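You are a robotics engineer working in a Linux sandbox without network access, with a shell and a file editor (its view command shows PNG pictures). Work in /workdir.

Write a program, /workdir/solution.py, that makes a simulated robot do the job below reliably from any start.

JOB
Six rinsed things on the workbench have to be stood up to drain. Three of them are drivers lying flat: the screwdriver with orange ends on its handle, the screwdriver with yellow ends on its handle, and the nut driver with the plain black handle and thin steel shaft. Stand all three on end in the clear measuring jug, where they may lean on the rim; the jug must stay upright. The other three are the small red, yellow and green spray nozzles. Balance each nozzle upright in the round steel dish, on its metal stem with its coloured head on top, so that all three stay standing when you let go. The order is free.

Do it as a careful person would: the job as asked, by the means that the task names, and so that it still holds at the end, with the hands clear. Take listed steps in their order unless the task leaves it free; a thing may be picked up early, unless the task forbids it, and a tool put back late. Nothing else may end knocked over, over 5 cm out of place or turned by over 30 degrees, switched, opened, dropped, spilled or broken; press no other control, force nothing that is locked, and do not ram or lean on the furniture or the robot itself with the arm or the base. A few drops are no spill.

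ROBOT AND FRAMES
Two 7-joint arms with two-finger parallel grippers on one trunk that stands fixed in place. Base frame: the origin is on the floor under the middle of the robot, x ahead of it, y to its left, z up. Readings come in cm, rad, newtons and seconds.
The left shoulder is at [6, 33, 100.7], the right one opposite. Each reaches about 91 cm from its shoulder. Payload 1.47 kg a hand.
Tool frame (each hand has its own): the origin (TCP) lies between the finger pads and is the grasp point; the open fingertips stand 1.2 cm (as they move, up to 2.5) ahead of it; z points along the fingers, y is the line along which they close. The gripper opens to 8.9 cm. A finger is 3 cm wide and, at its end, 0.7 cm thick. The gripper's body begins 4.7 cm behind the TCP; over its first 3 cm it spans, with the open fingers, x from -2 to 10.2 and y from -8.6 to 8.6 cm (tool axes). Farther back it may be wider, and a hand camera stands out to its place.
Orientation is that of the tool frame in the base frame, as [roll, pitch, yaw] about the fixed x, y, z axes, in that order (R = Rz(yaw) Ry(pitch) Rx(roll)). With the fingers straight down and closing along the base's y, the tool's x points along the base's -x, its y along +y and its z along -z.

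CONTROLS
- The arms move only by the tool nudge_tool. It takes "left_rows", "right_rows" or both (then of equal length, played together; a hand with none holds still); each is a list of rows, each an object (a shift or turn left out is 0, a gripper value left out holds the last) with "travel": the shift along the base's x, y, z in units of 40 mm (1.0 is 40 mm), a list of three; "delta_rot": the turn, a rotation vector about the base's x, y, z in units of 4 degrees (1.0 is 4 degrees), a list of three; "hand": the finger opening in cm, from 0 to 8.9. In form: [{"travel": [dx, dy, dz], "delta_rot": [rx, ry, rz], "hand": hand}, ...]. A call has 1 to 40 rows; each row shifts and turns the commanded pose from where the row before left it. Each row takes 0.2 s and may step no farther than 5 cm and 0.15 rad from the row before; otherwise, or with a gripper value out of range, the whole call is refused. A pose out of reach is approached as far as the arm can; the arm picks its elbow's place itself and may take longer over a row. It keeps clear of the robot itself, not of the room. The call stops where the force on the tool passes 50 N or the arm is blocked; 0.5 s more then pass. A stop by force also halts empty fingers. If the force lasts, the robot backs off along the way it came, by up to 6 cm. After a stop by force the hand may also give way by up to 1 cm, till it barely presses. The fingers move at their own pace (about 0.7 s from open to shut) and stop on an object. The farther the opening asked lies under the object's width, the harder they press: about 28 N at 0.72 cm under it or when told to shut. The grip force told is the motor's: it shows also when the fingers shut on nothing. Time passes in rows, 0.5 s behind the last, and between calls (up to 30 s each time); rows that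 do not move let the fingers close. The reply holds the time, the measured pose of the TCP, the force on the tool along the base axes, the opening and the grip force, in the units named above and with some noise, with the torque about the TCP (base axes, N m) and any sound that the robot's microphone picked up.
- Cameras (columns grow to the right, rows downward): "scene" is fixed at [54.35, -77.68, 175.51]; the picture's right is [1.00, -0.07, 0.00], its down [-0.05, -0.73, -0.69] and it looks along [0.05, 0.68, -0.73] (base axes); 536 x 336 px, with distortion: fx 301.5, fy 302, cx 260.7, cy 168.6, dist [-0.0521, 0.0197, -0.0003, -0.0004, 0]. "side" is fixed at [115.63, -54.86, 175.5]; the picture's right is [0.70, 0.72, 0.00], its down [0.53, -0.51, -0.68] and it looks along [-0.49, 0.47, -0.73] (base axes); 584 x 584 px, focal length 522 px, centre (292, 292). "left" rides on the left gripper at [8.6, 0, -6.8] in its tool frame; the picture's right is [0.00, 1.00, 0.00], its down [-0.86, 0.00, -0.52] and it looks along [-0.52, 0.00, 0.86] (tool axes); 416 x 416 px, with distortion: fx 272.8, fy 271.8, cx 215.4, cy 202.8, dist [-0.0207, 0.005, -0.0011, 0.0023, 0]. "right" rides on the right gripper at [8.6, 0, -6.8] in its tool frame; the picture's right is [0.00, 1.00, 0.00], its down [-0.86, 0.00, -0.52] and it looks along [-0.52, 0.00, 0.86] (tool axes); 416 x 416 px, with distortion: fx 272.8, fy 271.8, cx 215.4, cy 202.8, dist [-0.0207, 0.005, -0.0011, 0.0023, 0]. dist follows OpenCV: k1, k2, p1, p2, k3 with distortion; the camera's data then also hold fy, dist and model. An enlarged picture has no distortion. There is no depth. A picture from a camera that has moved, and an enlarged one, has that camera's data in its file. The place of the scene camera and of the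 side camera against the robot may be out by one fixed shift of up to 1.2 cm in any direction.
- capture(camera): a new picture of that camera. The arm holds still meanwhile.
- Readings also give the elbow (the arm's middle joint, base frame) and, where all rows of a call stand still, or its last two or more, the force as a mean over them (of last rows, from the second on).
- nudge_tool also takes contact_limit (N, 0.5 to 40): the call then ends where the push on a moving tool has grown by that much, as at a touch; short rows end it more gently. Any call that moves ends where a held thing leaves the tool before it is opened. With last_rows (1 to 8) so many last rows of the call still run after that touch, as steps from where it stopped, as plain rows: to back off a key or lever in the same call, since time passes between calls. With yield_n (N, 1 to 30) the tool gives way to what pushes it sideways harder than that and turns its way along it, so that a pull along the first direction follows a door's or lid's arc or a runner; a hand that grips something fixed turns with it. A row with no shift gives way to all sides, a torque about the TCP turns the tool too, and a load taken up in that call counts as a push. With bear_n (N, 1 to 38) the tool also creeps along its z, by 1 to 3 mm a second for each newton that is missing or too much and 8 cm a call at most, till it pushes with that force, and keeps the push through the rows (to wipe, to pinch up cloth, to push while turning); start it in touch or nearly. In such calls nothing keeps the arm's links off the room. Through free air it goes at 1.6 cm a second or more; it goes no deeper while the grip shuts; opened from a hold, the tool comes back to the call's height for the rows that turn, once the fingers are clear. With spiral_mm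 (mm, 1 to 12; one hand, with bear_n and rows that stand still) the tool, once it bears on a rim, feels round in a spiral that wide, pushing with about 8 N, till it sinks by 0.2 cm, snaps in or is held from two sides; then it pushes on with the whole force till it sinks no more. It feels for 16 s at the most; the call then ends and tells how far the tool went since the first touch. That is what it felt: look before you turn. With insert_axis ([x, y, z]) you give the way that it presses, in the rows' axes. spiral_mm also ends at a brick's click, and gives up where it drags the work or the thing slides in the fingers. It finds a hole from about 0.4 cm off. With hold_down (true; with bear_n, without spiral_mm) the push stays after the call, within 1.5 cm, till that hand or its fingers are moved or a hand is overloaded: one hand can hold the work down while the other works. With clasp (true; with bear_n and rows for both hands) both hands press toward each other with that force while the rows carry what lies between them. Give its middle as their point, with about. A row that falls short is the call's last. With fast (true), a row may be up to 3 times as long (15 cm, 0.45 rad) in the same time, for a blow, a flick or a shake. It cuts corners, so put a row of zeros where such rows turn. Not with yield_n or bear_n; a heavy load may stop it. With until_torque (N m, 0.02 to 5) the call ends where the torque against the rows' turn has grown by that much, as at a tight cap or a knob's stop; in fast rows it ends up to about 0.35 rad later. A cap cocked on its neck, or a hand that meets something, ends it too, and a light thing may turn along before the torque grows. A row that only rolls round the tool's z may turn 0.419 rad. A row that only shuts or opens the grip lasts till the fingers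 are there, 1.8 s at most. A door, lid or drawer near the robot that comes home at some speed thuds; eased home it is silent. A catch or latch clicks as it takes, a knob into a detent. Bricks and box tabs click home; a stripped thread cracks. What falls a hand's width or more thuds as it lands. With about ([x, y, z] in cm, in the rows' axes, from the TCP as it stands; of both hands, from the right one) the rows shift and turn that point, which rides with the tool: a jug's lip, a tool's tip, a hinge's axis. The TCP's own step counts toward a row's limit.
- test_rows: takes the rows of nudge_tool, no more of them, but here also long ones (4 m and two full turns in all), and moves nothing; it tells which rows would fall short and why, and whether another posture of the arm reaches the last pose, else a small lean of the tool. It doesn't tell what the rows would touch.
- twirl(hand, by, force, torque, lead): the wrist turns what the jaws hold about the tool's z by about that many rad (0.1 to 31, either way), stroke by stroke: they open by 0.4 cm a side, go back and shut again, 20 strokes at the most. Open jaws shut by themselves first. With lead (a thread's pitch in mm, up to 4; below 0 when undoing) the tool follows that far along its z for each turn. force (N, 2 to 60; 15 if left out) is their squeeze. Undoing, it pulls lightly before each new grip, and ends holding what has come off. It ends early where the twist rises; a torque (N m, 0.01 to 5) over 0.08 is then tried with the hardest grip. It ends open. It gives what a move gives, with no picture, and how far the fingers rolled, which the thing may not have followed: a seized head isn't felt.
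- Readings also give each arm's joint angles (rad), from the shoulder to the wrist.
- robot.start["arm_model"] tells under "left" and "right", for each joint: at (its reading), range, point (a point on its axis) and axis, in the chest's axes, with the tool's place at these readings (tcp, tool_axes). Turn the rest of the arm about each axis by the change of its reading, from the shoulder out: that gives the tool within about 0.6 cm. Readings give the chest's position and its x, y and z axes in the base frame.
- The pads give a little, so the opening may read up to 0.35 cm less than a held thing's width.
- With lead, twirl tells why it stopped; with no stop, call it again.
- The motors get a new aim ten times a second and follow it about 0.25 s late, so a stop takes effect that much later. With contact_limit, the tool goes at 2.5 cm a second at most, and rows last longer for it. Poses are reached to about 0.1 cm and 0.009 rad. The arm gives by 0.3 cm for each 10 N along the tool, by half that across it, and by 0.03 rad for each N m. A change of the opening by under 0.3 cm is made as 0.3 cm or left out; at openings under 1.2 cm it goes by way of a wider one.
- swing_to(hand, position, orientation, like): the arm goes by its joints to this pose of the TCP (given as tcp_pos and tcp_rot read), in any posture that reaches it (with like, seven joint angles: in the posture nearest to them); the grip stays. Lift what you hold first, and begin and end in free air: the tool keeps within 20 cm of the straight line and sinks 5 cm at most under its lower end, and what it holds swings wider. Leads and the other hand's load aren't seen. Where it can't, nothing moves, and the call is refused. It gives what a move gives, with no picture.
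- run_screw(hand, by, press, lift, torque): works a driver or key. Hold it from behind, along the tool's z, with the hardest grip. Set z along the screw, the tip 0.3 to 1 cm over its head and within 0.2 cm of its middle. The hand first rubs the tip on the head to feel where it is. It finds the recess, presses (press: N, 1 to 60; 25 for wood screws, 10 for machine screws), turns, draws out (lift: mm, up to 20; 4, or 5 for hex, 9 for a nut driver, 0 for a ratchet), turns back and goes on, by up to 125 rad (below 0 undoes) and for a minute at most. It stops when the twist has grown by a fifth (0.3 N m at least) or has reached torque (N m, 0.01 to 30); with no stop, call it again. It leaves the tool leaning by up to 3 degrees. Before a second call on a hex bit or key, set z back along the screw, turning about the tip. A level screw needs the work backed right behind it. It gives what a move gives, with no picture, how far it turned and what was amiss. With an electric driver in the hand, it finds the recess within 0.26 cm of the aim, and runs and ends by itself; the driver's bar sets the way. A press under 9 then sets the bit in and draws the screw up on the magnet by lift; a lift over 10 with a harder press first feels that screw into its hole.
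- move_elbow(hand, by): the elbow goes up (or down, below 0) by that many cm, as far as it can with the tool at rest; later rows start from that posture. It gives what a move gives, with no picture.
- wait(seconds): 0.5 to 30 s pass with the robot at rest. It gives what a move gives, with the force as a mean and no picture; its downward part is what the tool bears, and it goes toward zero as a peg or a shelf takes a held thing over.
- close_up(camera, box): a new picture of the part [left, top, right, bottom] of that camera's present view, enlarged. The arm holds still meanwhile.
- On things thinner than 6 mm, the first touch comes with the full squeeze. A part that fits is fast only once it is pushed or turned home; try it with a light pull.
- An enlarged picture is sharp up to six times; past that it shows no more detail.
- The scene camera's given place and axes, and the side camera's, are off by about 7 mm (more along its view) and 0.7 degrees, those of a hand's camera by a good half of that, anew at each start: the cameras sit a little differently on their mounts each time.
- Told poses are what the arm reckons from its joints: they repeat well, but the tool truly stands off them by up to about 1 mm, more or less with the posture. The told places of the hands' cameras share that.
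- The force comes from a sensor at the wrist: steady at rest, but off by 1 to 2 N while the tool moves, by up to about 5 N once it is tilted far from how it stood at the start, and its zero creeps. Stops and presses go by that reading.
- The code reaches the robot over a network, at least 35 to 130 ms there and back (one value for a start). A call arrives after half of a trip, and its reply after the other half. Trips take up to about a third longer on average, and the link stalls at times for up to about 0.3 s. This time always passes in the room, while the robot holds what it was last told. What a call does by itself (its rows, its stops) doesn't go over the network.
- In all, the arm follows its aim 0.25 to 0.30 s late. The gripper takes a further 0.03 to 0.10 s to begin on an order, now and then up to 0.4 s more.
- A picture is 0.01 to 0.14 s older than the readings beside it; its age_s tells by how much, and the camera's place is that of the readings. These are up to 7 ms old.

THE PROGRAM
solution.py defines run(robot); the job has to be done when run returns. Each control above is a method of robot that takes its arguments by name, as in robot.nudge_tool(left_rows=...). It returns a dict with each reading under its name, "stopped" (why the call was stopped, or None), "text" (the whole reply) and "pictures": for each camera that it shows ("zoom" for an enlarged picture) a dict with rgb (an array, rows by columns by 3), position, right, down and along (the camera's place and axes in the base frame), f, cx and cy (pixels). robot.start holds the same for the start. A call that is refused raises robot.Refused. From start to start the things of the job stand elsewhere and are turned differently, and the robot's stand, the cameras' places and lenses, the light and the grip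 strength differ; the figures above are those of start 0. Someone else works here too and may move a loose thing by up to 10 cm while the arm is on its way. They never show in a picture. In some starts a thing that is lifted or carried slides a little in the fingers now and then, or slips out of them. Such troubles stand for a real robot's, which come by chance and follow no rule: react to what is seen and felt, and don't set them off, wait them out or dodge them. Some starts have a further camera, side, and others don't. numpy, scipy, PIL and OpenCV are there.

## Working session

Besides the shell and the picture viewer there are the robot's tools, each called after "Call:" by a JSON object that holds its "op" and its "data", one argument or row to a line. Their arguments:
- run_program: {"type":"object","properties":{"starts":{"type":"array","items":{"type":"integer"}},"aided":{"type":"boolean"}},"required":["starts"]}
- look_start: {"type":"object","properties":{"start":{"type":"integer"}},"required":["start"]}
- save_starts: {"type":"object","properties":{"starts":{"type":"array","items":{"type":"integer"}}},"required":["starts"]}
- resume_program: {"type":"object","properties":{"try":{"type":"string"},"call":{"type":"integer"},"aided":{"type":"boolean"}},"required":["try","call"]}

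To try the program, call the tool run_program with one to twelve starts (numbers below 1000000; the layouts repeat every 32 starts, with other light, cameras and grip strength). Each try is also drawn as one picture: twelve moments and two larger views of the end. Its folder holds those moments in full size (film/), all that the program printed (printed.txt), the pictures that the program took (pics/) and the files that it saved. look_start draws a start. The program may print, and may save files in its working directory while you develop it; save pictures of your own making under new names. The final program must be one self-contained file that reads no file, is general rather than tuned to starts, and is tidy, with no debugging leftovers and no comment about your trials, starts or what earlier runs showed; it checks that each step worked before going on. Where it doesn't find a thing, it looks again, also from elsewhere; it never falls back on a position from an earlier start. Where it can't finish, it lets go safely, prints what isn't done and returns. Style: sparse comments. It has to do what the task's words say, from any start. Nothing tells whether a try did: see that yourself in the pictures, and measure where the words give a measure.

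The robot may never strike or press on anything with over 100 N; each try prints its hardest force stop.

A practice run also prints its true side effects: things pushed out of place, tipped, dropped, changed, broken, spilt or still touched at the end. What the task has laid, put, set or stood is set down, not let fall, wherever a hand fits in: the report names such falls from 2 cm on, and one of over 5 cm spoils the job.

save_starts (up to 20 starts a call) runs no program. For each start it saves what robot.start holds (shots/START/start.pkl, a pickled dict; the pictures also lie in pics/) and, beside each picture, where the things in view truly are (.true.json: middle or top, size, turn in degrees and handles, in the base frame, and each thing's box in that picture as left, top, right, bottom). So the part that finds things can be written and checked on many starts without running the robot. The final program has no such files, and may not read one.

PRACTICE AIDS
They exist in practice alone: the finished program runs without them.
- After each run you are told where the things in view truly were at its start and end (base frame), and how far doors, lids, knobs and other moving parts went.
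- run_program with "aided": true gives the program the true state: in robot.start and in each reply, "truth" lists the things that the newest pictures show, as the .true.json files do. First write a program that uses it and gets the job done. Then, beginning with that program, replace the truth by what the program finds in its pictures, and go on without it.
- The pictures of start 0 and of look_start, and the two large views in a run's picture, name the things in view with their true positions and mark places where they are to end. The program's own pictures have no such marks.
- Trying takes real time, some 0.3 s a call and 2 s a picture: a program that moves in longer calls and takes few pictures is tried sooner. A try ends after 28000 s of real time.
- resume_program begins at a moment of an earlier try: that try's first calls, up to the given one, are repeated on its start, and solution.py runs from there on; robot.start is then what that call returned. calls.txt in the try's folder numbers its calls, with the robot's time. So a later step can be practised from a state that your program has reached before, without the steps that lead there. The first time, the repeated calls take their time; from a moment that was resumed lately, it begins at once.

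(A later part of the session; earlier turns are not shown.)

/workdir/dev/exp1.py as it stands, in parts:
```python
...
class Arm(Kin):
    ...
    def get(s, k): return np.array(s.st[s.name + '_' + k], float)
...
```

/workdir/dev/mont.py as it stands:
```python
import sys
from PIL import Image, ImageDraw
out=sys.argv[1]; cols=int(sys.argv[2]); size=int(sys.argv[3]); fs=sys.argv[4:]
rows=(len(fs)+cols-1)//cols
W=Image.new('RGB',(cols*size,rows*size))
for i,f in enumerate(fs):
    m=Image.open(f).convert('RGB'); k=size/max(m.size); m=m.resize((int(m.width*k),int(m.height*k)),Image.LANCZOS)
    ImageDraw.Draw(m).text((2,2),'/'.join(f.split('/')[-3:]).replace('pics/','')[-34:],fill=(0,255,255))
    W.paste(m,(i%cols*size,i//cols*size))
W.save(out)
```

View /workdir/m.png

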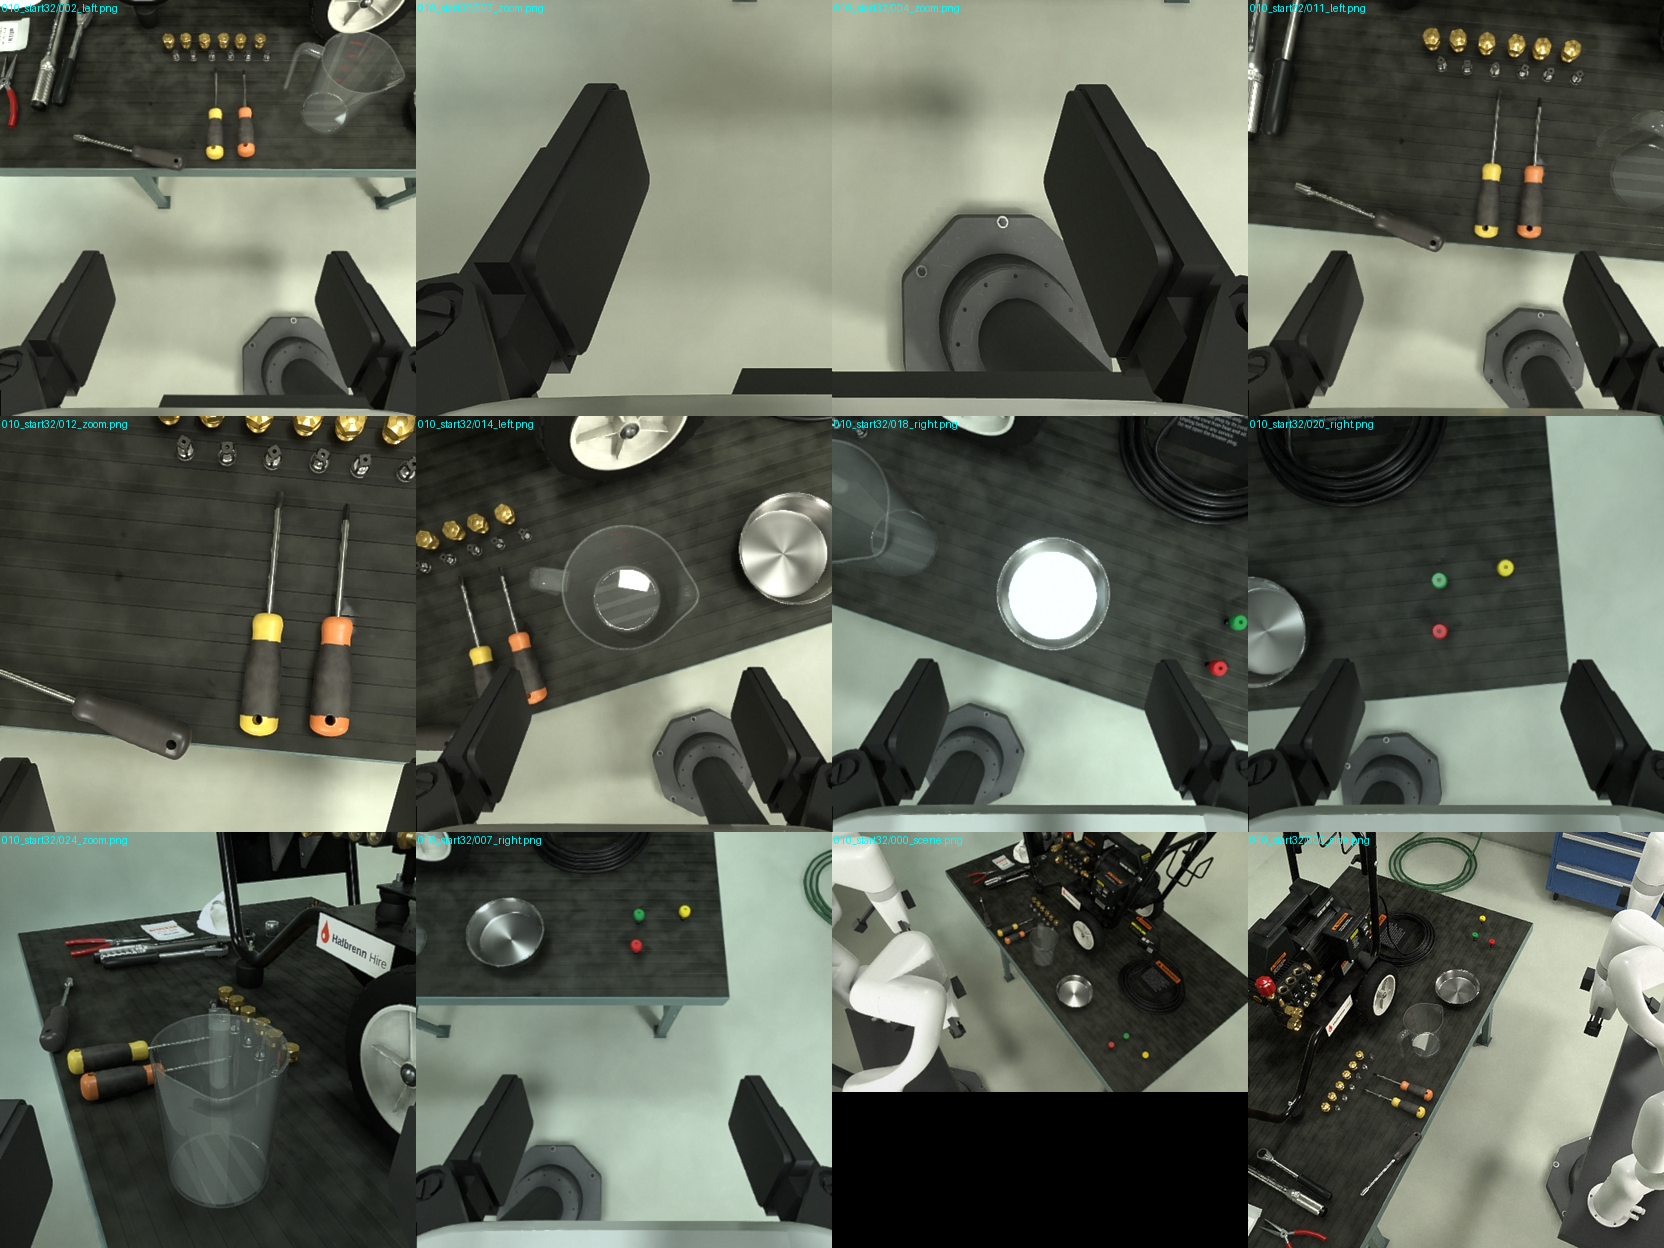

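Call:
{"op": "run_program", "data": {
  "starts": [40,41,42,43,44,45,46,47,48,49,50,51],
  "aided": true
}}

```text
start 40: the program ran to its end; ended at 24 s after 21 calls; force stops 0; side effects: none; picture: runs/011_start40/film.png
truly, at the start (base frame, cm): cross screwdriver middle [61.2, 28.9, 87.5], turned 5.0 degrees; measuring jug middle [63.4, 9.2, 93.2], turned -49.0 degrees; flat screwdriver middle [62.9, 44.3, 87.5], turned 13.0 degrees; nut driver middle [65.0, 36.0, 87.5], turned 0.0 degrees; spray nozzle middle [76.4, -17.6, 87.5], turned 116.0 degrees; steel parts dish middle [64.2, -13.8, 88.1], turned -180.0 degrees; spray nozzle middle [56.7, -36.6, 87.5], turned 74.0 degrees; spray nozzle middle [69.1, -41.2, 87.5], turned 54.0 degrees
truly, at the end (base frame, cm): cross screwdriver middle [61.2, 28.9, 87.5], turned 5.0 degrees; measuring jug middle [63.4, 9.2, 93.2], turned -49.0 degrees; flat screwdriver middle [62.9, 44.3, 87.5], turned 13.0 degrees; nut driver middle [65.0, 36.0, 87.5], turned 0.0 degrees; spray nozzle middle [76.4, -17.6, 87.5], turned 116.0 degrees; steel parts dish middle [64.2, -13.8, 88.1], turned -180.0 degrees; spray nozzle middle [56.7, -36.6, 87.5], turned 74.0 degrees; spray nozzle middle [69.1, -41.2, 87.5], turned 54.0 degrees; on button middle [86.6, -1.2, 121.4], slid to -0.0 (shut 0.0, open 0.4); wheel middle [84.3, 1.6, 96.2], turned to -0.0 degrees (shut 0.0, open 360.0); warning tag middle [93.9, -15.6, 109.9], turned to -0.0 degrees (shut 0.0, open 80.0); coupler sleeve middle [86.8, 31.8, 120.9], slid to -0.0 (shut 0.0, open 0.5)
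truly, parts that move: coupler sleeve slides from 0 (shut) to 5 (open) mm: -0 at the start, -0 to -0 on the way, -0 at the end; on button slides from 0 (shut) to 4 (open) mm: -0 at the start, -0 to -0 on the way, -0 at the end; wheel turns from 0 (shut) to 360 (open) degrees: -0 at the start, -0 to -0 on the way, -0 at the end; warning tag turns from 0 (shut) to 80 (open) degrees: -0 at the start, -0 to -0 on the way, -0 at the end

start 41: the program ran to its end; ended at 21 s after 21 calls; force stops 0; side effects: none; picture: runs/011_start41/film.png
truly, at the start (base frame, cm): cross screwdriver middle [65.0, 24.0, 87.5], turned 0.0 degrees; measuring jug middle [65.5, 9.5, 93.2], turned 94.0 degrees; flat screwdriver middle [65.0, 30.0, 87.5], turned 0.0 degrees; nut driver middle [60.8, 43.7, 87.5], turned 37.0 degrees; spray nozzle middle [55.1, -9.9, 87.5], turned 86.0 degrees; steel parts dish middle [65.5, -22.9, 88.1], turned -85.0 degrees; spray nozzle middle [59.2, -45.3, 87.5], turned 147.0 degrees; spray nozzle middle [56.1, -39.6, 87.5], turned 117.0 degrees
truly, at the end (base frame, cm): cross screwdriver middle [65.0, 24.0, 87.5], turned 0.0 degrees; measuring jug middle [65.5, 9.5, 93.2], turned 94.0 degrees; flat screwdriver middle [65.0, 30.0, 87.5], turned 0.0 degrees; nut driver middle [60.8, 43.7, 87.5], turned 37.0 degrees; spray nozzle middle [55.1, -9.9, 87.5], turned 86.0 degrees; steel parts dish middle [65.5, -22.9, 88.1], turned -85.0 degrees; spray nozzle middle [59.2, -45.3, 87.5], turned 147.0 degrees; spray nozzle middle [56.1, -39.6, 87.5], turned 117.0 degrees; off button middle [86.6, -1.2, 119.4], slid to -0.0 (shut 0.0, open 0.4); on button middle [86.6, -1.2, 121.4], slid to -0.0 (shut 0.0, open 0.4);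 wheel middle [84.3, 1.6, 96.2], turned to -0.0 degrees (shut 0.0, open 360.0); warning tag middle [93.9, -15.5, 109.9], turned to -0.0 degrees (shut 0.0, open 80.0)
truly, parts that move: coupler sleeve slides from 0 (shut) to 5 (open) mm: -0 at the start, -0 to -0 on the way, -0 at the end; on button slides from 0 (shut) to 4 (open) mm: -0 at the start, -0 to -0 on the way, -0 at the end; wheel turns from 0 (shut) to 360 (open) degrees: -0 at the start, -0 to -0 on the way, -0 at the end; warning tag turns from 0 (shut) to 80 (open) degrees: -0 at the start, -0 to -0 on the way, -0 at the end; off button slides from 0 (shut) to 4 (open) mm: -0 at the start, -0 to -0 on the way, -0 at the end

start 42: the program ran to its end; ended at 24 s after 21 calls; force stops 0; side effects: none; picture: runs/011_start42/film.png
truly, at the start (base frame, cm): cross screwdriver middle [70.0, 24.0, 87.5], turned 0.0 degrees; measuring jug middle [71.0, 10.5, 93.2], turned -90.0 degrees; flat screwdriver middle [69.1, 36.3, 87.5], turned -155.0 degrees; nut driver middle [70.4, 50.2, 87.5], turned 3.0 degrees; spray nozzle middle [70.9, -22.8, 87.5], turned 0.0 degrees; steel parts dish middle [76.1, -9.4, 88.1], turned -29.0 degrees; spray nozzle middle [63.3, -45.3, 87.5], turned 120.0 degrees; spray nozzle middle [64.0, -36.9, 87.5], turned 79.0 degrees
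truly, at the end (base frame, cm): cross screwdriver middle [70.0, 24.0, 87.5], turned 0.0 degrees; measuring jug middle [71.0, 10.5, 93.2], turned -90.0 degrees; flat screwdriver middle [69.1, 36.3, 87.5], turned -155.0 degrees; nut driver middle [70.4, 50.2, 87.5], turned 3.0 degrees; spray nozzle middle [70.9, -22.8, 87.5], turned 0.0 degrees; steel parts dish middle [76.1, -9.4, 88.1], turned -29.0 degrees; spray nozzle middle [63.3, -45.3, 87.5], turned 120.0 degrees; spray nozzle middle [64.0, -36.9, 87.5], turned 79.0 degrees; off button middle [91.6, -1.2, 119.4], slid to -0.0 (shut 0.0, open 0.4); on button middle [91.6, -1.2, 121.4], slid to -0.0 (shut 0.0, open 0.4); wheel middle [89.3, 1.6, 96.2], turned to -0.0 degrees (shut 0.0, open 360.0); warning tag middle [98.9, -15.5, 109.9], turned to -0.0 degrees (shut 0.0, open 80.0)
truly, parts that move: coupler sleeve slides from 0 (shut) to 5 (open) mm: -0 at the start, -0 to -0 on the way, -0 at the end; off button slides from 0 (shut) to 4 (open) mm: -0 at the start, -0 to -0 on the way, -0 at the end; on button slides from 0 (shut) to 4 (open) mm: -0 at the start, -0 to -0 on the way, -0 at the end; wheel turns from 0 (shut) to 360 (open) degrees: -0 at the start, -0 to -0 on the way, -0 at the end; warning tag turns from 0 (shut) to 80 (open) degrees: -0 at the start, -0 to -0 on the way, -0 at the end; motor fan turns from 0 (shut) to 360 (open) degrees: 0 at the start, 0 to 0 on the way, 0 at the end

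start 43: the program ran to its end; ended at 24 s after 21 calls; force stops 0; side effects: none; picture: runs/011_start43/film.png
truly, at the start (base frame, cm): cross screwdriver middle [75.0, 29.0, 87.5], turned 0.0 degrees; measuring jug middle [78.1, 12.0, 93.2], turned 85.0 degrees; flat screwdriver middle [75.0, 35.0, 87.5], turned 0.0 degrees; nut driver middle [77.6, 48.8, 87.5], turned 3.0 degrees; spray nozzle middle [84.6, -38.1, 87.5], turned -174.0 degrees; steel parts dish middle [77.6, -22.8, 88.1], turned 93.0 degrees; spray nozzle middle [65.3, -27.8, 87.5], turned -38.0 degrees; spray nozzle middle [74.2, -43.4, 87.5], turned -143.0 degrees
truly, at the end (base frame, cm): cross screwdriver middle [75.0, 29.0, 87.5], turned 0.0 degrees; measuring jug middle [78.1, 12.0, 93.2], turned 85.0 degrees; flat screwdriver middle [75.0, 35.0, 87.5], turned 0.0 degrees; nut driver middle [77.6, 48.8, 87.5], turned 3.0 degrees; spray nozzle middle [84.6, -38.1, 87.5], turned -174.0 degrees; steel parts dish middle [77.6, -22.8, 88.1], turned 93.0 degrees; spray nozzle middle [65.3, -27.8, 87.5], turned -38.0 degrees; spray nozzle middle [74.2, -43.4, 87.5], turned -143.0 degrees; off button middle [96.6, 3.8, 119.4], slid to -0.0 (shut 0.0, open 0.4); on button middle [96.6, 3.8, 121.4], slid to -0.0 (shut 0.0, open 0.4); warning tag middle [103.9, -10.6, 109.9], turned to -0.0 degrees (shut 0.0, open 80.0); wheel middle [94.3, 6.6, 96.2], turned to -0.0 degrees (shut 0.0, open 360.0)
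truly, parts that move: coupler sleeve slides from 0 (shut) to 5 (open) mm: -0 at the start, -0 to -0 on the way, -0 at the end; off button slides from 0 (shut) to 4 (open) mm: -0 at the start, -0 to -0 on the way, -0 at the end; on button slides from 0 (shut) to 4 (open) mm: -0 at the start, -0 to -0 on the way, -0 at the end; wheel turns from 0 (shut) to 360 (open) degrees: -0 at the start, -0 to -0 on the way, -0 at the end; warning tag turns from 0 (shut) to 80 (open) degrees: -0 at the start, -0 to -0 on the way, -0 at the end

start 44: the program ran to its end; ended at 23 s after 21 calls; force stops 0; side effects: none; picture: runs/011_start44/film.png
truly, at the start (base frame, cm): cross screwdriver middle [62.1, 16.4, 87.5], turned 88.0 degrees; measuring jug middle [78.3, 4.9, 93.2], turned 179.0 degrees; flat screwdriver middle [68.3, 32.7, 87.5], turned 180.0 degrees; nut driver middle [69.1, 42.0, 87.5], turned 2.0 degrees; spray nozzle middle [60.8, -47.7, 87.5], turned 28.0 degrees; steel parts dish middle [69.2, -15.4, 88.1], turned 92.0 degrees; spray nozzle middle [71.5, -29.4, 87.5], turned 131.0 degrees; spray nozzle middle [73.9, -42.0, 87.5], turned 126.0 degrees
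truly, at the end (base frame, cm): cross screwdriver middle [62.1, 16.4, 87.5], turned 88.0 degrees; measuring jug middle [78.3, 4.9, 93.2], turned 179.0 degrees; flat screwdriver middle [68.3, 32.7, 87.5], turned 180.0 degrees; nut driver middle [69.1, 42.0, 87.5], turned 2.0 degrees; spray nozzle middle [60.8, -47.7, 87.5], turned 28.0 degrees; steel parts dish middle [69.2, -15.4, 88.1], turned 92.0 degrees; spray nozzle middle [71.5, -29.4, 87.5], turned 131.0 degrees; spray nozzle middle [73.9, -42.0, 87.5], turned 126.0 degrees; off button middle [91.6, -1.2, 119.4], slid to -0.0 (shut 0.0, open 0.4); on button middle [91.6, -1.2, 121.4], slid to -0.0 (shut 0.0, open 0.4); warning tag middle [98.9, -15.5, 109.9], turned to -0.0 degrees (shut 0.0, open 80.0); wheel middle [89.3, 1.6, 96.2], turned to -0.0 degrees (shut 0.0, open 360.0); motor fan middle [107.5, -5.1, 117.2], turned to 0.0 degrees (shut 0.0, open 360.0); power cord middle [100.6, -30.7, 87.9]
truly, parts that move: coupler sleeve slides from 0 (shut) to 5 (open) mm: -0 at the start, -0 to -0 on the way, -0 at the end; off button slides from 0 (shut) to 4 (open) mm: -0 at the start, -0 to -0 on the way, -0 at the end; on button slides from 0 (shut) to 4 (open) mm: -0 at the start, -0 to -0 on the way, -0 at the end; wheel turns from 0 (shut) to 360 (open) degrees: -0 at the start, -0 to -0 on the way, -0 at the end; warning tag turns from 0 (shut) to 80 (open) degrees: -0 at the start, -0 to -0 on the way, -0 at the end; motor fan turns from 0 (shut) to 360 (open) degrees: 0 at the start, 0 to 0 on the way, 0 at the end

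start 45: the program ran to its end; ended at 26 s after 21 calls; force stops 0; side effects: none; picture: runs/011_start45/film.png
truly, at the start (base frame, cm): cross screwdriver middle [72.0, 24.9, 87.5], turned -17.0 degrees; measuring jug middle [73.6, 4.1, 93.2], turned -9.0 degrees; flat screwdriver middle [72.2, 46.3, 87.5], turned -6.0 degrees; nut driver middle [72.0, 36.8, 87.5], turned -10.0 degrees; spray nozzle middle [65.4, -35.0, 87.5], turned 10.0 degrees; steel parts dish middle [74.9, -14.7, 88.1], turned 176.0 degrees; spray nozzle middle [80.5, -49.5, 87.5], turned 87.0 degrees; spray nozzle middle [72.4, -58.0, 87.5], turned 7.0 degrees
truly, at the end (base frame, cm): cross screwdriver middle [72.0, 24.9, 87.5], turned -17.0 degrees; measuring jug middle [73.6, 4.1, 93.2], turned -9.0 degrees; flat screwdriver middle [72.2, 46.3, 87.5], turned -6.0 degrees; nut driver middle [72.0, 36.8, 87.5], turned -10.0 degrees; spray nozzle middle [65.4, -35.0, 87.5], turned 10.0 degrees; steel parts dish middle [74.9, -14.7, 88.1], turned 176.0 degrees; spray nozzle middle [80.5, -49.5, 87.5], turned 87.0 degrees; spray nozzle middle [72.4, -58.0, 87.5], turned 7.0 degrees; off button middle [96.6, -1.2, 119.4], slid to -0.0 (shut 0.0, open 0.4); on button middle [96.6, -1.2, 121.4], slid to -0.0 (shut 0.0, open 0.4); wheel middle [94.3, 1.6, 96.2], turned to -0.0 degrees (shut 0.0, open 360.0); warning tag middle [103.9, -15.6, 109.9], turned to -0.0 degrees (shut 0.0, open 80.0)
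truly, parts that move: coupler sleeve slides from 0 (shut) to 5 (open) mm: -0 at the start, -0 to -0 on the way, -0 at the end; off button slides from 0 (shut) to 4 (open) mm: -0 at the start, -0 to -0 on the way, -0 at the end; on button slides from 0 (shut) to 4 (open) mm: -0 at the start, -0 to -0 on the way, -0 at the end; wheel turns from 0 (shut) to 360 (open) degrees: -0 at the start, -0 to -0 on the way, -0 at the end; warning tag turns from 0 (shut) to 80 (open) degrees: -0 at the start, -0 to -0 on the way, -0 at the end

start 46: the program ran to its end; ended at 23 s after 21 calls; force stops 0; side effects: none; picture: runs/011_start46/film.png
truly, at the start (base frame, cm): cross screwdriver middle [65.0, 24.0, 87.5], turned 0.0 degrees; measuring jug middle [64.2, 7.8, 93.2], turned 176.0 degrees; flat screwdriver middle [65.0, 30.0, 87.5], turned 0.0 degrees; nut driver middle [66.7, 50.3, 87.5], turned 166.0 degrees; spray nozzle middle [58.1, -28.6, 87.5], turned -70.0 degrees; steel parts dish middle [69.2, -13.5, 88.1], turned 29.0 degrees; spray nozzle middle [55.4, -45.0, 87.5], turned 73.0 degrees; spray nozzle middle [58.2, -50.0, 87.5], turned -119.0 degrees
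truly, at the end (base frame, cm): cross screwdriver middle [65.0, 24.0, 87.5], turned 0.0 degrees; measuring jug middle [64.2, 7.8, 93.2], turned 176.0 degrees; flat screwdriver middle [65.0, 30.0, 87.5], turned 0.0 degrees; nut driver middle [66.7, 50.3, 87.5], turned 166.0 degrees; spray nozzle middle [58.1, -28.6, 87.5], turned -70.0 degrees; steel parts dish middle [69.2, -13.5, 88.1], turned 29.0 degrees; spray nozzle middle [55.4, -45.0, 87.5], turned 73.0 degrees; spray nozzle middle [58.2, -50.0, 87.5], turned -119.0 degrees; off button middle [86.6, -1.2, 119.4], slid to -0.0 (shut 0.0, open 0.4); on button middle [86.6, -1.2, 121.4], slid to -0.0 (shut 0.0, open 0.4); wheel middle [84.3, 1.6, 96.2], turned to -0.0 degrees (shut 0.0, open 360.0); warning tag middle [93.9, -15.5, 109.9], turned to -0.0 degrees (shut 0.0, open 80.0); coupler sleeve middle [86.8, 31.8, 120.9], slid to -0.0 (shut 0.0, open 0.5)
truly, parts that move: coupler sleeve slides from 0 (shut) to 5 (open) mm: -0 at the start, -0 to -0 on the way, -0 at the end; on button slides from 0 (shut) to 4 (open) mm: -0 at the start, -0 to -0 on the way, -0 at the end; wheel turns from 0 (shut) to 360 (open) degrees: -0 at the start, -0 to -0 on the way, -0 at the end; warning tag turns from 0 (shut) to 80 (open) degrees: -0 at the start, -0 to -0 on the way, -0 at the end; motor fan turns from 0 (shut) to 360 (open) degrees: 0 at the start, 0 to 0 on the way, 0 at the end; off button slides from 0 (shut) to 4 (open) mm: -0 at the start, -0 to -0 on the way, -0 at the end

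start 47: the program ran to its end; ended at 23 s after 21 calls; force stops 0; side effects: none; picture: runs/011_start47/film.png
truly, at the start (base frame, cm): cross screwdriver middle [65.0, 29.0, 87.5], turned 0.0 degrees; measuring jug middle [66.5, 11.5, 93.2], turned -123.0 degrees; flat screwdriver middle [65.0, 35.0, 87.5], turned 0.0 degrees; nut driver middle [63.2, 48.7, 87.5], turned -150.0 degrees; spray nozzle middle [74.0, -12.7, 87.5], turned -55.0 degrees; steel parts dish middle [58.6, -9.3, 88.1], turned -172.0 degrees; spray nozzle middle [54.8, -37.8, 87.5], turned 158.0 degrees; spray nozzle middle [61.6, -48.8, 87.5], turned 54.0 degrees
truly, at the end (base frame, cm): cross screwdriver middle [65.0, 29.0, 87.5], turned 0.0 degrees; measuring jug middle [66.5, 11.5, 93.2], turned -123.0 degrees; flat screwdriver middle [65.0, 35.0, 87.5], turned 0.0 degrees; nut driver middle [63.2, 48.7, 87.5], turned -150.0 degrees; spray nozzle middle [74.0, -12.7, 87.5], turned -55.0 degrees; steel parts dish middle [58.6, -9.3, 88.1], turned -172.0 degrees; spray nozzle middle [54.8, -37.8, 87.5], turned 158.0 degrees; spray nozzle middle [61.6, -48.8, 87.5], turned 54.0 degrees; off button middle [86.6, 3.8, 119.4], slid to -0.0 (shut 0.0, open 0.4); on button middle [86.6, 3.8, 121.4], slid to -0.0 (shut 0.0, open 0.4); wheel middle [84.3, 6.6, 96.2], turned to -0.0 degrees (shut 0.0, open 360.0); warning tag middle [93.9, -10.5, 109.9], turned to -0.0 degrees (shut 0.0, open 80.0)
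truly, parts that move: coupler sleeve slides from 0 (shut) to 5 (open) mm: -0 at the start, -0 to -0 on the way, -0 at the end; on button slides from 0 (shut) to 4 (open) mm: -0 at the start, -0 to -0 on the way, -0 at the end; wheel turns from 0 (shut) to 360 (open) degrees: -0 at the start, -0 to -0 on the way, -0 at the end; warning tag turns from 0 (shut) to 80 (open) degrees: -0 at the start, -0 to -0 on the way, -0 at the end; off button slides from 0 (shut) to 4 (open) mm: -0 at the start, -0 to -0 on the way, -0 at the end

start 48: the program ran to its end; ended at 27 s after 21 calls; force stops 0; side effects: none; picture: runs/011_start48/film.png
truly, at the start (base frame, cm): cross screwdriver middle [70.0, 24.0, 87.5], turned 0.0 degrees; measuring jug middle [66.9, 9.3, 93.2], turned 7.0 degrees; flat screwdriver middle [70.0, 30.0, 87.5], turned 0.0 degrees; nut driver middle [69.2, 44.5, 87.5], turned 178.0 degrees; spray nozzle middle [63.1, -41.8, 87.5], turned -29.0 degrees; steel parts dish middle [75.8, -9.8, 88.1], turned -118.0 degrees; spray nozzle middle [77.2, -43.4, 87.5], turned 21.0 degrees; spray nozzle middle [65.5, -23.3, 87.5], turned -25.0 degrees
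truly, at the end (base frame, cm): cross screwdriver middle [70.0, 24.0, 87.5], turned 0.0 degrees; measuring jug middle [66.9, 9.3, 93.2], turned 7.0 degrees; flat screwdriver middle [70.0, 30.0, 87.5], turned 0.0 degrees; nut driver middle [69.2, 44.5, 87.5], turned 178.0 degrees; spray nozzle middle [63.1, -41.8, 87.5], turned -29.0 degrees; steel parts dish middle [75.8, -9.8, 88.1], turned -118.0 degrees; spray nozzle middle [77.2, -43.4, 87.5], turned 21.0 degrees; spray nozzle middle [65.5, -23.3, 87.5], turned -25.0 degrees; off button middle [91.6, -1.2, 119.4], slid to -0.0 (shut 0.0, open 0.4); on button middle [91.6, -1.2, 121.4], slid to -0.0 (shut 0.0, open 0.4); wheel middle [89.3, 1.6, 96.2], turned to -0.0 degrees (shut 0.0, open 360.0); warning tag middle [98.9, -15.6, 109.9], turned to -0.0 degrees (shut 0.0, open 80.0)
truly, parts that move: coupler sleeve slides from 0 (shut) to 5 (open) mm: -0 at the start, -0 to -0 on the way, -0 at the end; off button slides from 0 (shut) to 4 (open) mm: -0 at the start, -0 to -0 on the way, -0 at the end; on button slides from 0 (shut) to 4 (open) mm: -0 at the start, -0 to -0 on the way, -0 at the end; wheel turns from 0 (shut) to 360 (open) degrees: -0 at the start, -0 to -0 on the way, -0 at the end; warning tag turns from 0 (shut) to 80 (open) degrees: -0 at the start, -0 to -0 on the way, -0 at the end; motor fan turns from 0 (shut) to 360 (open) degrees: 0 at the start, 0 to 0 on the way, 0 at the end

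start 49: the program ran to its end; ended at 25 s after 21 calls; force stops 0; side effects: none; picture: runs/011_start49/film.png
truly, at the start (base frame, cm): cross screwdriver middle [70.0, 24.0, 87.5], turned 0.0 degrees; measuring jug middle [67.6, 8.4, 93.2], turned 6.0 degrees; flat screwdriver middle [70.0, 30.0, 87.5], turned 0.0 degrees; nut driver middle [66.9, 46.7, 87.5], turned 150.0 degrees; spray nozzle middle [78.2, -39.6, 87.5], turned -73.0 degrees; steel parts dish middle [66.8, -10.3, 88.1], turned 95.0 degrees; spray nozzle middle [64.4, -49.0, 87.5], turned 139.0 degrees; spray nozzle middle [80.5, -18.3, 87.5], turned -18.0 degrees
truly, at the end (base frame, cm): cross screwdriver middle [70.0, 24.0, 87.5], turned 0.0 degrees; measuring jug middle [67.6, 8.4, 93.2], turned 6.0 degrees; flat screwdriver middle [70.0, 30.0, 87.5], turned 0.0 degrees; nut driver middle [66.9, 46.7, 87.5], turned 150.0 degrees; spray nozzle middle [78.2, -39.6, 87.5], turned -73.0 degrees; steel parts dish middle [66.8, -10.3, 88.1], turned 95.0 degrees; spray nozzle middle [64.4, -49.0, 87.5], turned 139.0 degrees; spray nozzle middle [80.5, -18.3, 87.5], turned -18.0 degrees; off button middle [91.6, -1.2, 119.4], slid to -0.0 (shut 0.0, open 0.4); on button middle [91.6, -1.2, 121.4], slid to -0.0 (shut 0.0, open 0.4); wheel middle [89.3, 1.6, 96.2], turned to -0.0 degrees (shut 0.0, open 360.0); warning tag middle [98.9, -15.5, 109.9], turned to -0.0 degrees (shut 0.0, open 80.0)
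truly, parts that move: coupler sleeve slides from 0 (shut) to 5 (open) mm: -0 at the start, -0 to -0 on the way, -0 at the end; off button slides from 0 (shut) to 4 (open) mm: -0 at the start, -0 to -0 on the way, -0 at the end; on button slides from 0 (shut) to 4 (open) mm: -0 at the start, -0 to -0 on the way, -0 at the end; wheel turns from 0 (shut) to 360 (open) degrees: -0 at the start, -0 to -0 on the way, -0 at the end; warning tag turns from 0 (shut) to 80 (open) degrees: -0 at the start, -0 to -0 on the way, -0 at the end

start 50: the program ran to its end; ended at 22 s after 21 calls; force stops 0; side effects: none; picture: runs/011_start50/film.png
truly, at the start (base frame, cm): cross screwdriver middle [70.0, 24.0, 87.5], turned 0.0 degrees; measuring jug middle [76.9, 8.1, 93.2], turned -12.0 degrees; flat screwdriver middle [70.0, 30.0, 87.5], turned 0.0 degrees; nut driver middle [64.6, 46.2, 87.5], turned -47.0 degrees; spray nozzle middle [70.7, -38.5, 87.5], turned -170.0 degrees; steel parts dish middle [70.2, -26.4, 88.1], turned 178.0 degrees; spray nozzle middle [59.4, -28.2, 87.5], turned 99.0 degrees; spray nozzle middle [81.5, -54.9, 87.5], turned -100.0 degrees
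truly, at the end (base frame, cm): cross screwdriver middle [70.0, 24.0, 87.5], turned 0.0 degrees; measuring jug middle [76.9, 8.1, 93.2], turned -12.0 degrees; flat screwdriver middle [70.0, 30.0, 87.5], turned 0.0 degrees; nut driver middle [64.6, 46.2, 87.5], turned -47.0 degrees; spray nozzle middle [70.7, -38.5, 87.5], turned -170.0 degrees; steel parts dish middle [70.2, -26.4, 88.1], turned 178.0 degrees; spray nozzle middle [59.4, -28.2, 87.5], turned 99.0 degrees; spray nozzle middle [81.5, -54.9, 87.5], turned -100.0 degrees; off button middle [91.6, -1.2, 119.4], slid to -0.0 (shut 0.0, open 0.4); on button middle [91.6, -1.2, 121.4], slid to -0.0 (shut 0.0, open 0.4); warning tag middle [98.9, -15.6, 109.9], turned to -0.0 degrees (shut 0.0, open 80.0); wheel middle [89.3, 1.6, 96.2], turned to -0.0 degrees (shut 0.0, open 360.0); motor fan middle [107.5, -5.1, 117.2], turned to 0.0 degrees (shut 0.0, open 360.0)
truly, parts that move: coupler sleeve slides from 0 (shut) to 5 (open) mm: -0 at the start, -0 to -0 on the way, -0 at the end; on button slides from 0 (shut) to 4 (open) mm: -0 at the start, -0 to -0 on the way, -0 at the end; wheel turns from 0 (shut) to 360 (open) degrees: -0 at the start, -0 to -0 on the way, -0 at the end; warning tag turns from 0 (shut) to 80 (open) degrees: -0 at the start, -0 to -0 on the way, -0 at the end; motor fan turns from 0 (shut) to 360 (open) degrees: 0 at the start, 0 to 0 on the way, 0 at the end; off button slides from 0 (shut) to 4 (open) mm: -0 at the start, -0 to -0 on the way, -0 at the end

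start 51: the program ran to its end; ended at 24 s after 21 calls; force stops 0; side effects: none; picture: runs/011_start51/film.png
truly, at the start (base frame, cm): cross screwdriver middle [65.0, 24.0, 87.5], turned 0.0 degrees; measuring jug middle [61.9, 7.9, 93.2], turned -65.0 degrees; flat screwdriver middle [65.0, 30.0, 87.5], turned 0.0 degrees; nut driver middle [65.0, 36.0, 87.5], turned 0.0 degrees; spray nozzle middle [75.6, -14.6, 87.5], turned 2.0 degrees; steel parts dish middle [59.2, -13.5, 88.1], turned -164.0 degrees; spray nozzle middle [56.3, -31.5, 87.5], turned -138.0 degrees; spray nozzle middle [63.5, -31.7, 87.5], turned -143.0 degrees
truly, at the end (base frame, cm): cross screwdriver middle [65.0, 24.0, 87.5], turned 0.0 degrees; measuring jug middle [61.9, 7.9, 93.2], turned -65.0 degrees; flat screwdriver middle [65.0, 30.0, 87.5], turned 0.0 degrees; nut driver middle [65.0, 36.0, 87.5], turned 0.0 degrees; spray nozzle middle [75.6, -14.6, 87.5], turned 2.0 degrees; steel parts dish middle [59.2, -13.5, 88.1], turned -164.0 degrees; spray nozzle middle [56.3, -31.5, 87.5], turned -138.0 degrees; spray nozzle middle [63.5, -31.7, 87.5], turned -143.0 degrees; off button middle [86.6, -1.2, 119.4], slid to -0.0 (shut 0.0, open 0.4); on button middle [86.6, -1.2, 121.4], slid to -0.0 (shut 0.0, open 0.4); wheel middle [84.3, 1.6, 96.2], turned to -0.0 degrees (shut 0.0, open 360.0); warning tag middle [93.9, -15.6, 109.9], turned to -0.0 degrees (shut 0.0, open 80.0); coupler sleeve middle [86.8, 31.8, 120.9], slid to -0.0 (shut 0.0, open 0.5)
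truly, parts that move: coupler sleeve slides from 0 (shut) to 5 (open) mm: -0 at the start, -0 to -0 on the way, -0 at the end; off button slides from 0 (shut) to 4 (open) mm: -0 at the start, -0 to -0 on the way, -0 at the end; on button slides from 0 (shut) to 4 (open) mm: -0 at the start, -0 to -0 on the way, -0 at the end; wheel turns from 0 (shut) to 360 (open) degrees: -0 at the start, -0 to -0 on the way, -0 at the end; warning tag turns from 0 (shut) to 80 (open) degrees: -0 at the start, -0 to -0 on the way, -0 at the end
```

```bash
cd /workdir; python dev/mont.py m.png 5 380 runs/01[01]_start*/pics/012_zoom.png
```

```text
(no output)
```

View /workdir/m.png

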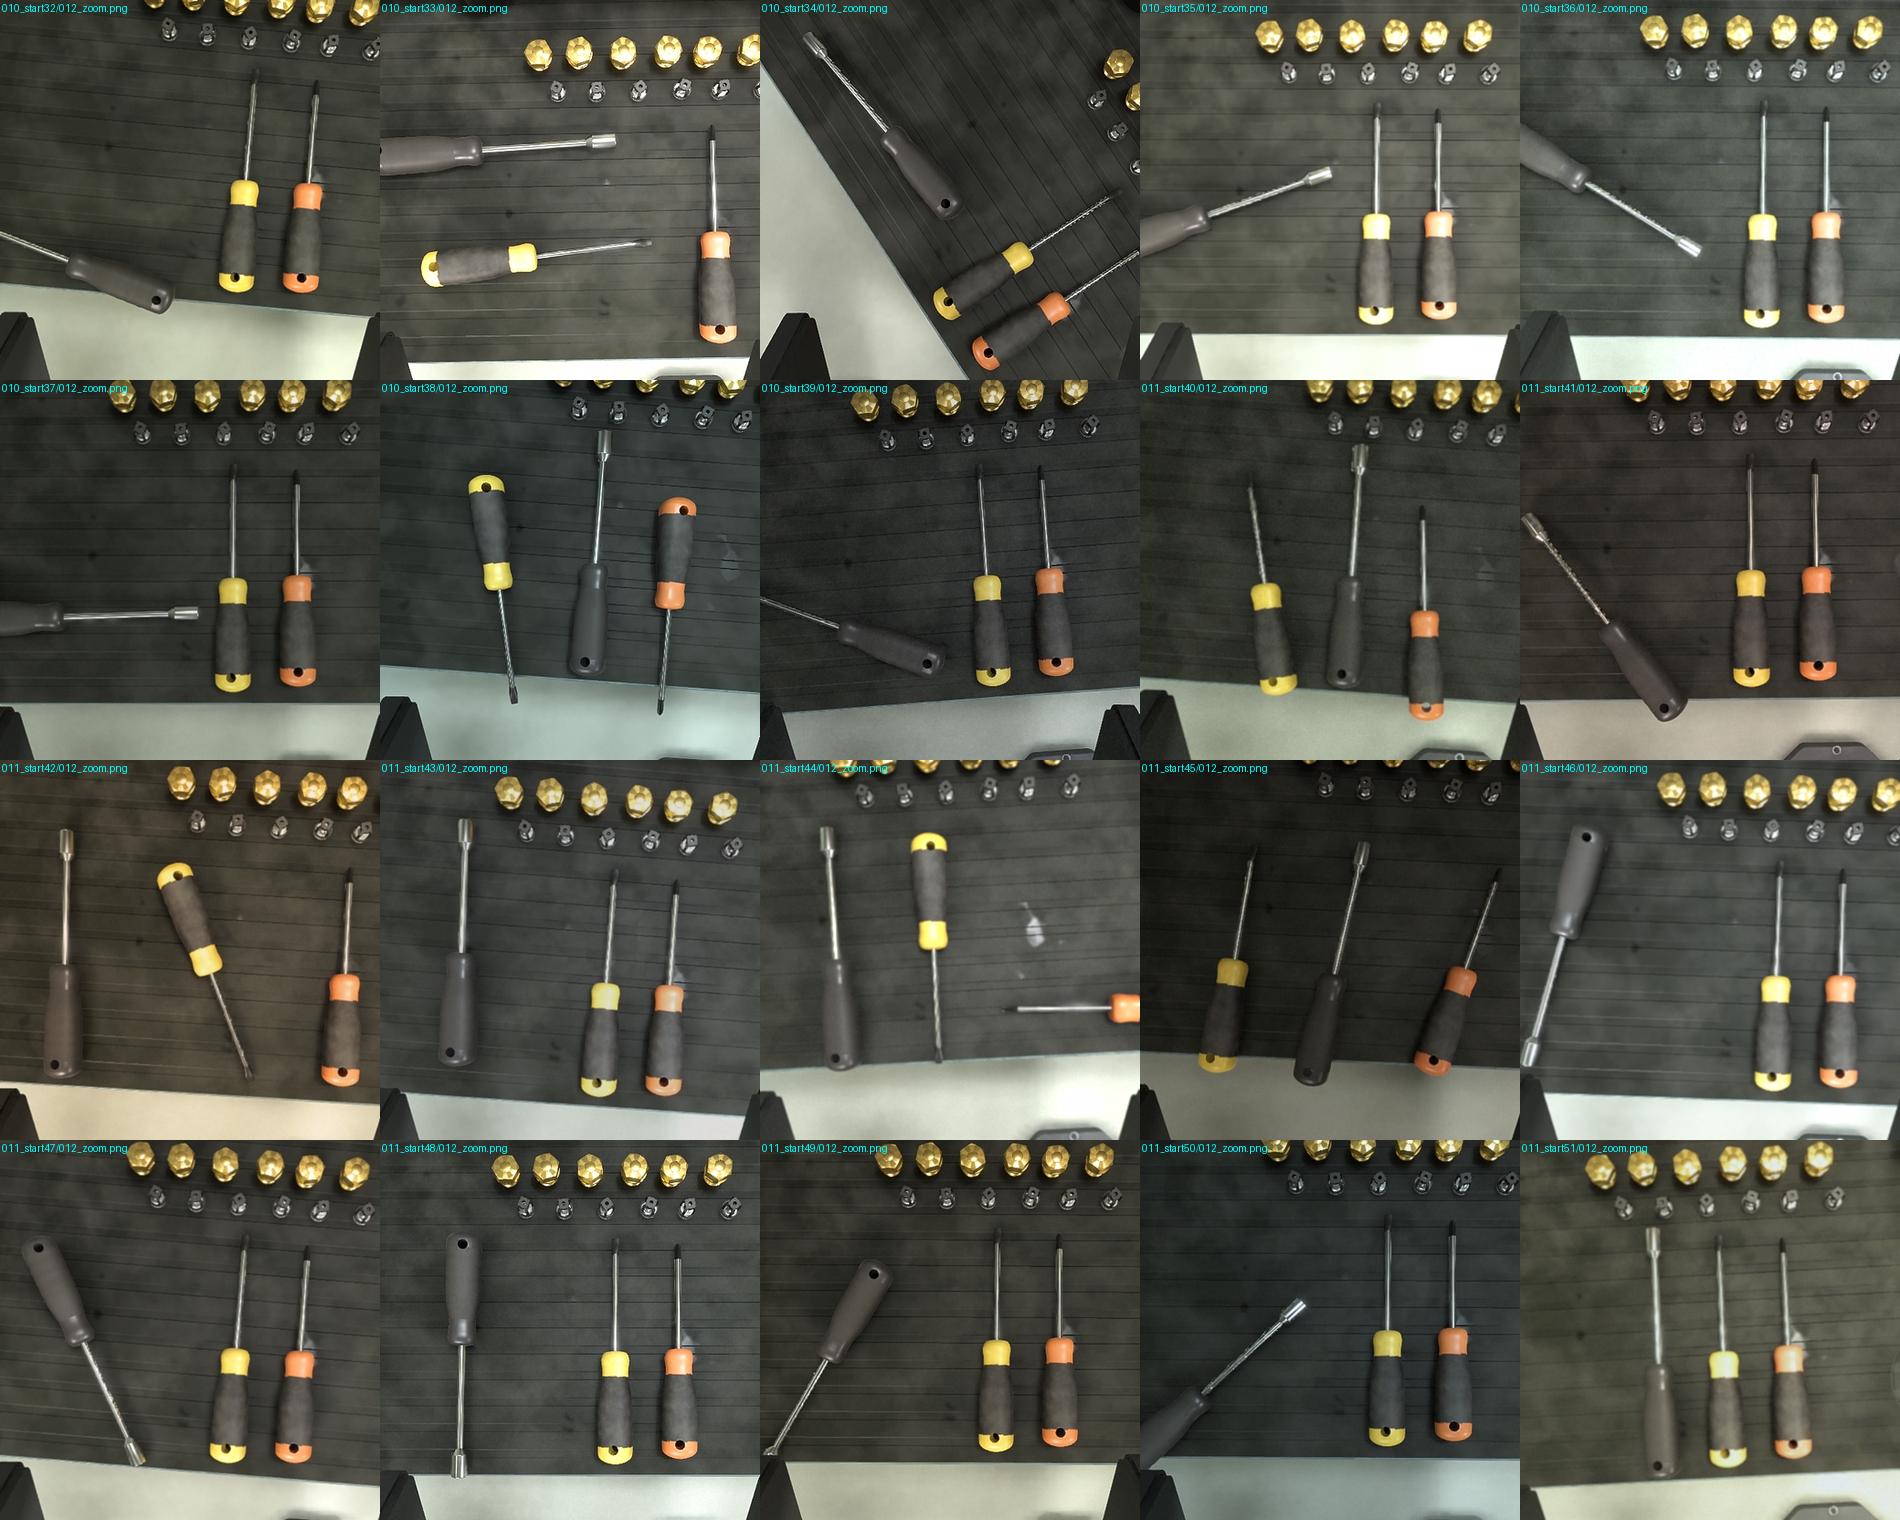

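```bash
cd /workdir; cat > dev/data.py <<'E'
import pickle,glob,numpy as np
np.set_printoptions(precision=2, suppress=True, linewidth=170)
def sets():
    for f in sorted(glob.glob('/workdir/runs/01[01]_start*/data.pkl')):
        yield int(f.split('start')[1].split('/')[0]), pickle.load(open(f,'rb'))
E
cat > /tmp/a.py <<'E'
import sys; sys.path.insert(0,'dev')
from data import *
for s,d in sets():
    if s==32:
        for sh in d['shots'][:3]:
            print(sh['tag'],{k:v for k,v in sh['pic'].items() if k!='rgb'}, sh['w'])
    for sh in d['shots']:
        if sh['tag']=='ready' and s<38:
            p,R=sh['pose']; c=sh['pic']
            print(s,sh['hand'],R.T@(np.array(c['position'])-p), (R.T@np.array(c['along'])).round(4).tolist(), c['f'],c['cx'],c['cy'],c['dist'],c['rgb'].shape)
E
python /tmp/a.py
```

```text
ready {'position': array([ 43.37,  34.91, 135.9 ]), 'right': array([ 0., -1., -0.]), 'down': array([-0.97, -0.  , -0.24]), 'along': array([ 0.24,  0.  , -0.97]), 'f': 272.8, 'cx': 215.4, 'cy': 202.8, 'fy': 271.8, 'dist': array([-0.02,  0.01, -0.  ,  0.  ,  0.  ]), 'model': 'radial', 'age_s': 0.03} 8.89
fingerL {'position': array([ 43.37,  34.91, 135.89]), 'right': array([ 0., -1., -0.]), 'down': array([-0.97, -0.  , -0.24]), 'along': array([ 0.24,  0.  , -0.97]), 'f': 529.2, 'cx': 428.8, 'cy': -10.2, 'age_s': 0.047} 8.89
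fingerR {'position': array([ 43.38,  34.9 , 135.89]), 'right': array([ 0., -1., -0.]), 'down': array([-0.97, -0.  , -0.24]), 'along': array([ 0.24,  0.  , -0.97]), 'f': 533.9, 'cx': 16.9, 'cy': -10.3, 'age_s': 0.03} 8.89
32 left [ 8.65  0.12 -6.7 ] [-0.5174, -0.0018, 0.8557] 272.8 215.4 202.8 [-0.02  0.01 -0.    0.    0.  ] (416, 416, 3)
32 right [ 8.61  0.03 -6.89] [-0.5169, -0.0022, 0.856] 272.8 215.4 202.8 [-0.02  0.01 -0.    0.    0.  ] (416, 416, 3)
33 left [ 8.6  -0.08 -6.75] [-0.5176, -0.001, 0.8556] 272.8 215.4 202.8 [-0.02  0.01 -0.    0.    0.  ] (416, 416, 3)
33 right [ 8.74 -0.01 -6.73] [-0.5174, 0.0006, 0.8558] 272.8 215.4 202.8 [-0.02  0.01 -0.    0.    0.  ] (416, 416, 3)
34 left [ 8.62 -0.1  -6.79] [-0.5176, 0.0001, 0.8556] 272.8 215.4 202.8 [-0.02  0.01 -0.    0.    0.  ] (416, 416, 3)
34 right [ 8.74 -0.02 -6.72] [-0.5176, 0.0017, 0.8557] 272.8 215.4 202.8 [-0.02  0.01 -0.    0.    0.  ] (416, 416, 3)
35 left [ 8.59  0.12 -6.78] [-0.5182, 0.0007, 0.8552] 272.8 215.4 202.8 [-0.02  0.01 -0.    0.    0.  ] (416, 416, 3)
35 right [ 8.64 -0.05 -6.83] [-0.5183, 0.0009, 0.8551] 272.8 215.4 202.8 [-0.02  0.01 -0.    0.    0.  ] (416, 416, 3)
36 left [ 8.6   0.07 -6.8 ] [-0.5168, 0.0024, 0.8561] 272.8 215.4 202.8 [-0.02  0.01 -0.    0.    0.  ] (416, 416, 3)
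36 right [ 8.62 -0.1  -6.81] [-0.5179, 0.0012, 0.8555] 272.8 215.4 202.8 [-0.02  0.01 -0.    0.    0.  ] (416, 416, 3)
37 left [ 8.72  0.05 -6.61] [-0.5168, 0.0018, 0.8561] 272.8 215.4 202.8 [-0.02  0.01 -0.    0.    0.  ] (416, 416, 3)
37 right [ 8.61  0.08 -6.89] [-0.5173, 0.0026, 0.8557] 272.8 215.4 202.8 [-0.02  0.01 -0.    0.    0.  ] (416, 416, 3)
```

```bash
cd /workdir; cat > dev/view.py <<'E'
from kin import *
# ---
class View:
    """One picture and its camera; shift corrects the camera's place along its own axes."""

    def __init__(self, picture, shift=(0.0, 0.0, 0.0)):
        self.rgb = np.asarray(picture['rgb'], np.float32)
        self.axes = Rotation.from_matrix([picture['right'], picture['down'], picture['along']]).as_matrix()
        self.eye = np.array(picture['position'], float) + np.array(shift) @ self.axes
        self.f = np.array([picture['f'], picture.get('fy', picture['f'])], float)
        self.centre = np.array([picture['cx'], picture['cy']]) - 0.5
        self.dist = np.array(picture.get('dist', np.zeros(5)), float)

    def slopes(self, points):
        local = (points - self.eye) @ self.axes.T
        return local[..., :2] / np.maximum(local[..., 2:], 1e-3)

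    def pixels(self, slopes):
        x, y = np.moveaxis(np.clip(slopes, -1.5, 1.5), -1, 0)
        k1, k2, p1, p2, k3 = self.dist
        r2 = x * x + y * y
        gain = 1 + r2 * (k1 + r2 * (k2 + r2 * k3))
        bent = np.stack([x * gain + 2 * p1 * x * y + p2 * (r2 + 2 * x * x),
                         y * gain + p1 * (r2 + 2 * y * y) + 2 * p2 * x * y], -1)
        return bent * self.f + self.centre

    def read(self, slopes, layer=None):
        at = self.pixels(slopes).astype(np.float32)
        return cv2.remap(self.rgb if layer is None else layer, at, None, cv2.INTER_LINEAR,
                         borderMode=cv2.BORDER_REPLICATE)
E
cat > /tmp/a.py <<'E'
import sys; sys.path.insert(0,'dev')
from data import *; from view import *
rows=[];ims=[]
for s,d in sets():
    for sh in d['shots']:
        if sh['tag']!='ready': continue
        v=View(sh['pic']); out=[]; im=[]
        xs=np.arange(0.25,0.6,0.001); ys=np.arange(0.08,0.43,0.001)
        for side in(-1,1):
            g=v.read(np.stack(np.meshgrid(side*xs,ys),-1)).mean(-1)
            dark=np.percentile(g[200:,200:],50); bright=np.percentile(g,85)
            m=(g<dark+0.22*(bright-dark)).astype(np.uint8)
            m=cv2.morphologyEx(m,cv2.MORPH_OPEN,np.ones((9,9)))
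            n,lab=cv2.connectedComponents(m); f=lab==np.bincount(lab[250:,250:].ravel())[1:].argmax()+1
            r,c=np.nonzero(f)
            out+=[xs[c.min()],ys[r.min()],dark,bright]
            im.append(np.dstack([g,g,np.where(f,150,g)]).astype(np.uint8)[::2,::2])
        rows.append(out); ims.append(np.hstack([im[0][:,::-1],im[1]])); 
        if s<38:print(s,sh['hand'],np.round(out,3).tolist())
rows=np.array(rows); print(rows.mean(0).round(4).tolist(),rows.std(0).round(4).tolist())
cv2.imwrite('m.png',np.vstack([np.hstack(ims[i:i+5]) for i in range(0,40,5)]))
E
python /tmp/a.py
```

```text
32 left [0.372, 0.18, 44.323, 173.135, 0.368, 0.18, 41.014, 200.974]
32 right [0.365, 0.149, 37.613, 148.977, 0.359, 0.153, 35.386, 196.938]
33 left [0.399, 0.226, 36.151, 176.333, 0.376, 0.232, 36.591, 136.146]
33 right [0.389, 0.252, 32.434, 119.844, 0.407, 0.253, 29.492, 150.783]
34 left [0.373, 0.209, 31.342, 157.184, 0.342, 0.198, 34.113, 162.625]
34 right [0.322, 0.181, 52.721, 207.947, 0.25, 0.08, 40.052, 156.783]
35 left [0.338, 0.205, 54.789, 187.395, 0.371, 0.209, 58.059, 204.784]
35 right [0.395, 0.207, 35.174, 138.163, 0.372, 0.208, 44.292, 194.479]
36 left [0.346, 0.176, 60.048, 215.259, 0.414, 0.182, 40.982, 187.402]
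36 right [0.364, 0.193, 46.963, 160.668, 0.374, 0.194, 45.508, 207.399]
37 left [0.399, 0.215, 40.223, 166.443, 0.387, 0.217, 35.335, 173.477]
37 right [0.345, 0.184, 40.379, 143.383, 0.414, 0.184, 33.924, 192.831]
[0.382, 0.2019, 38.7378, 153.6279, 0.3725, 0.197, 41.6731, 178.5233] [0.0241, 0.0267, 7.1451, 24.7232, 0.0407, 0.0372, 22.5388, 19.4417]
```

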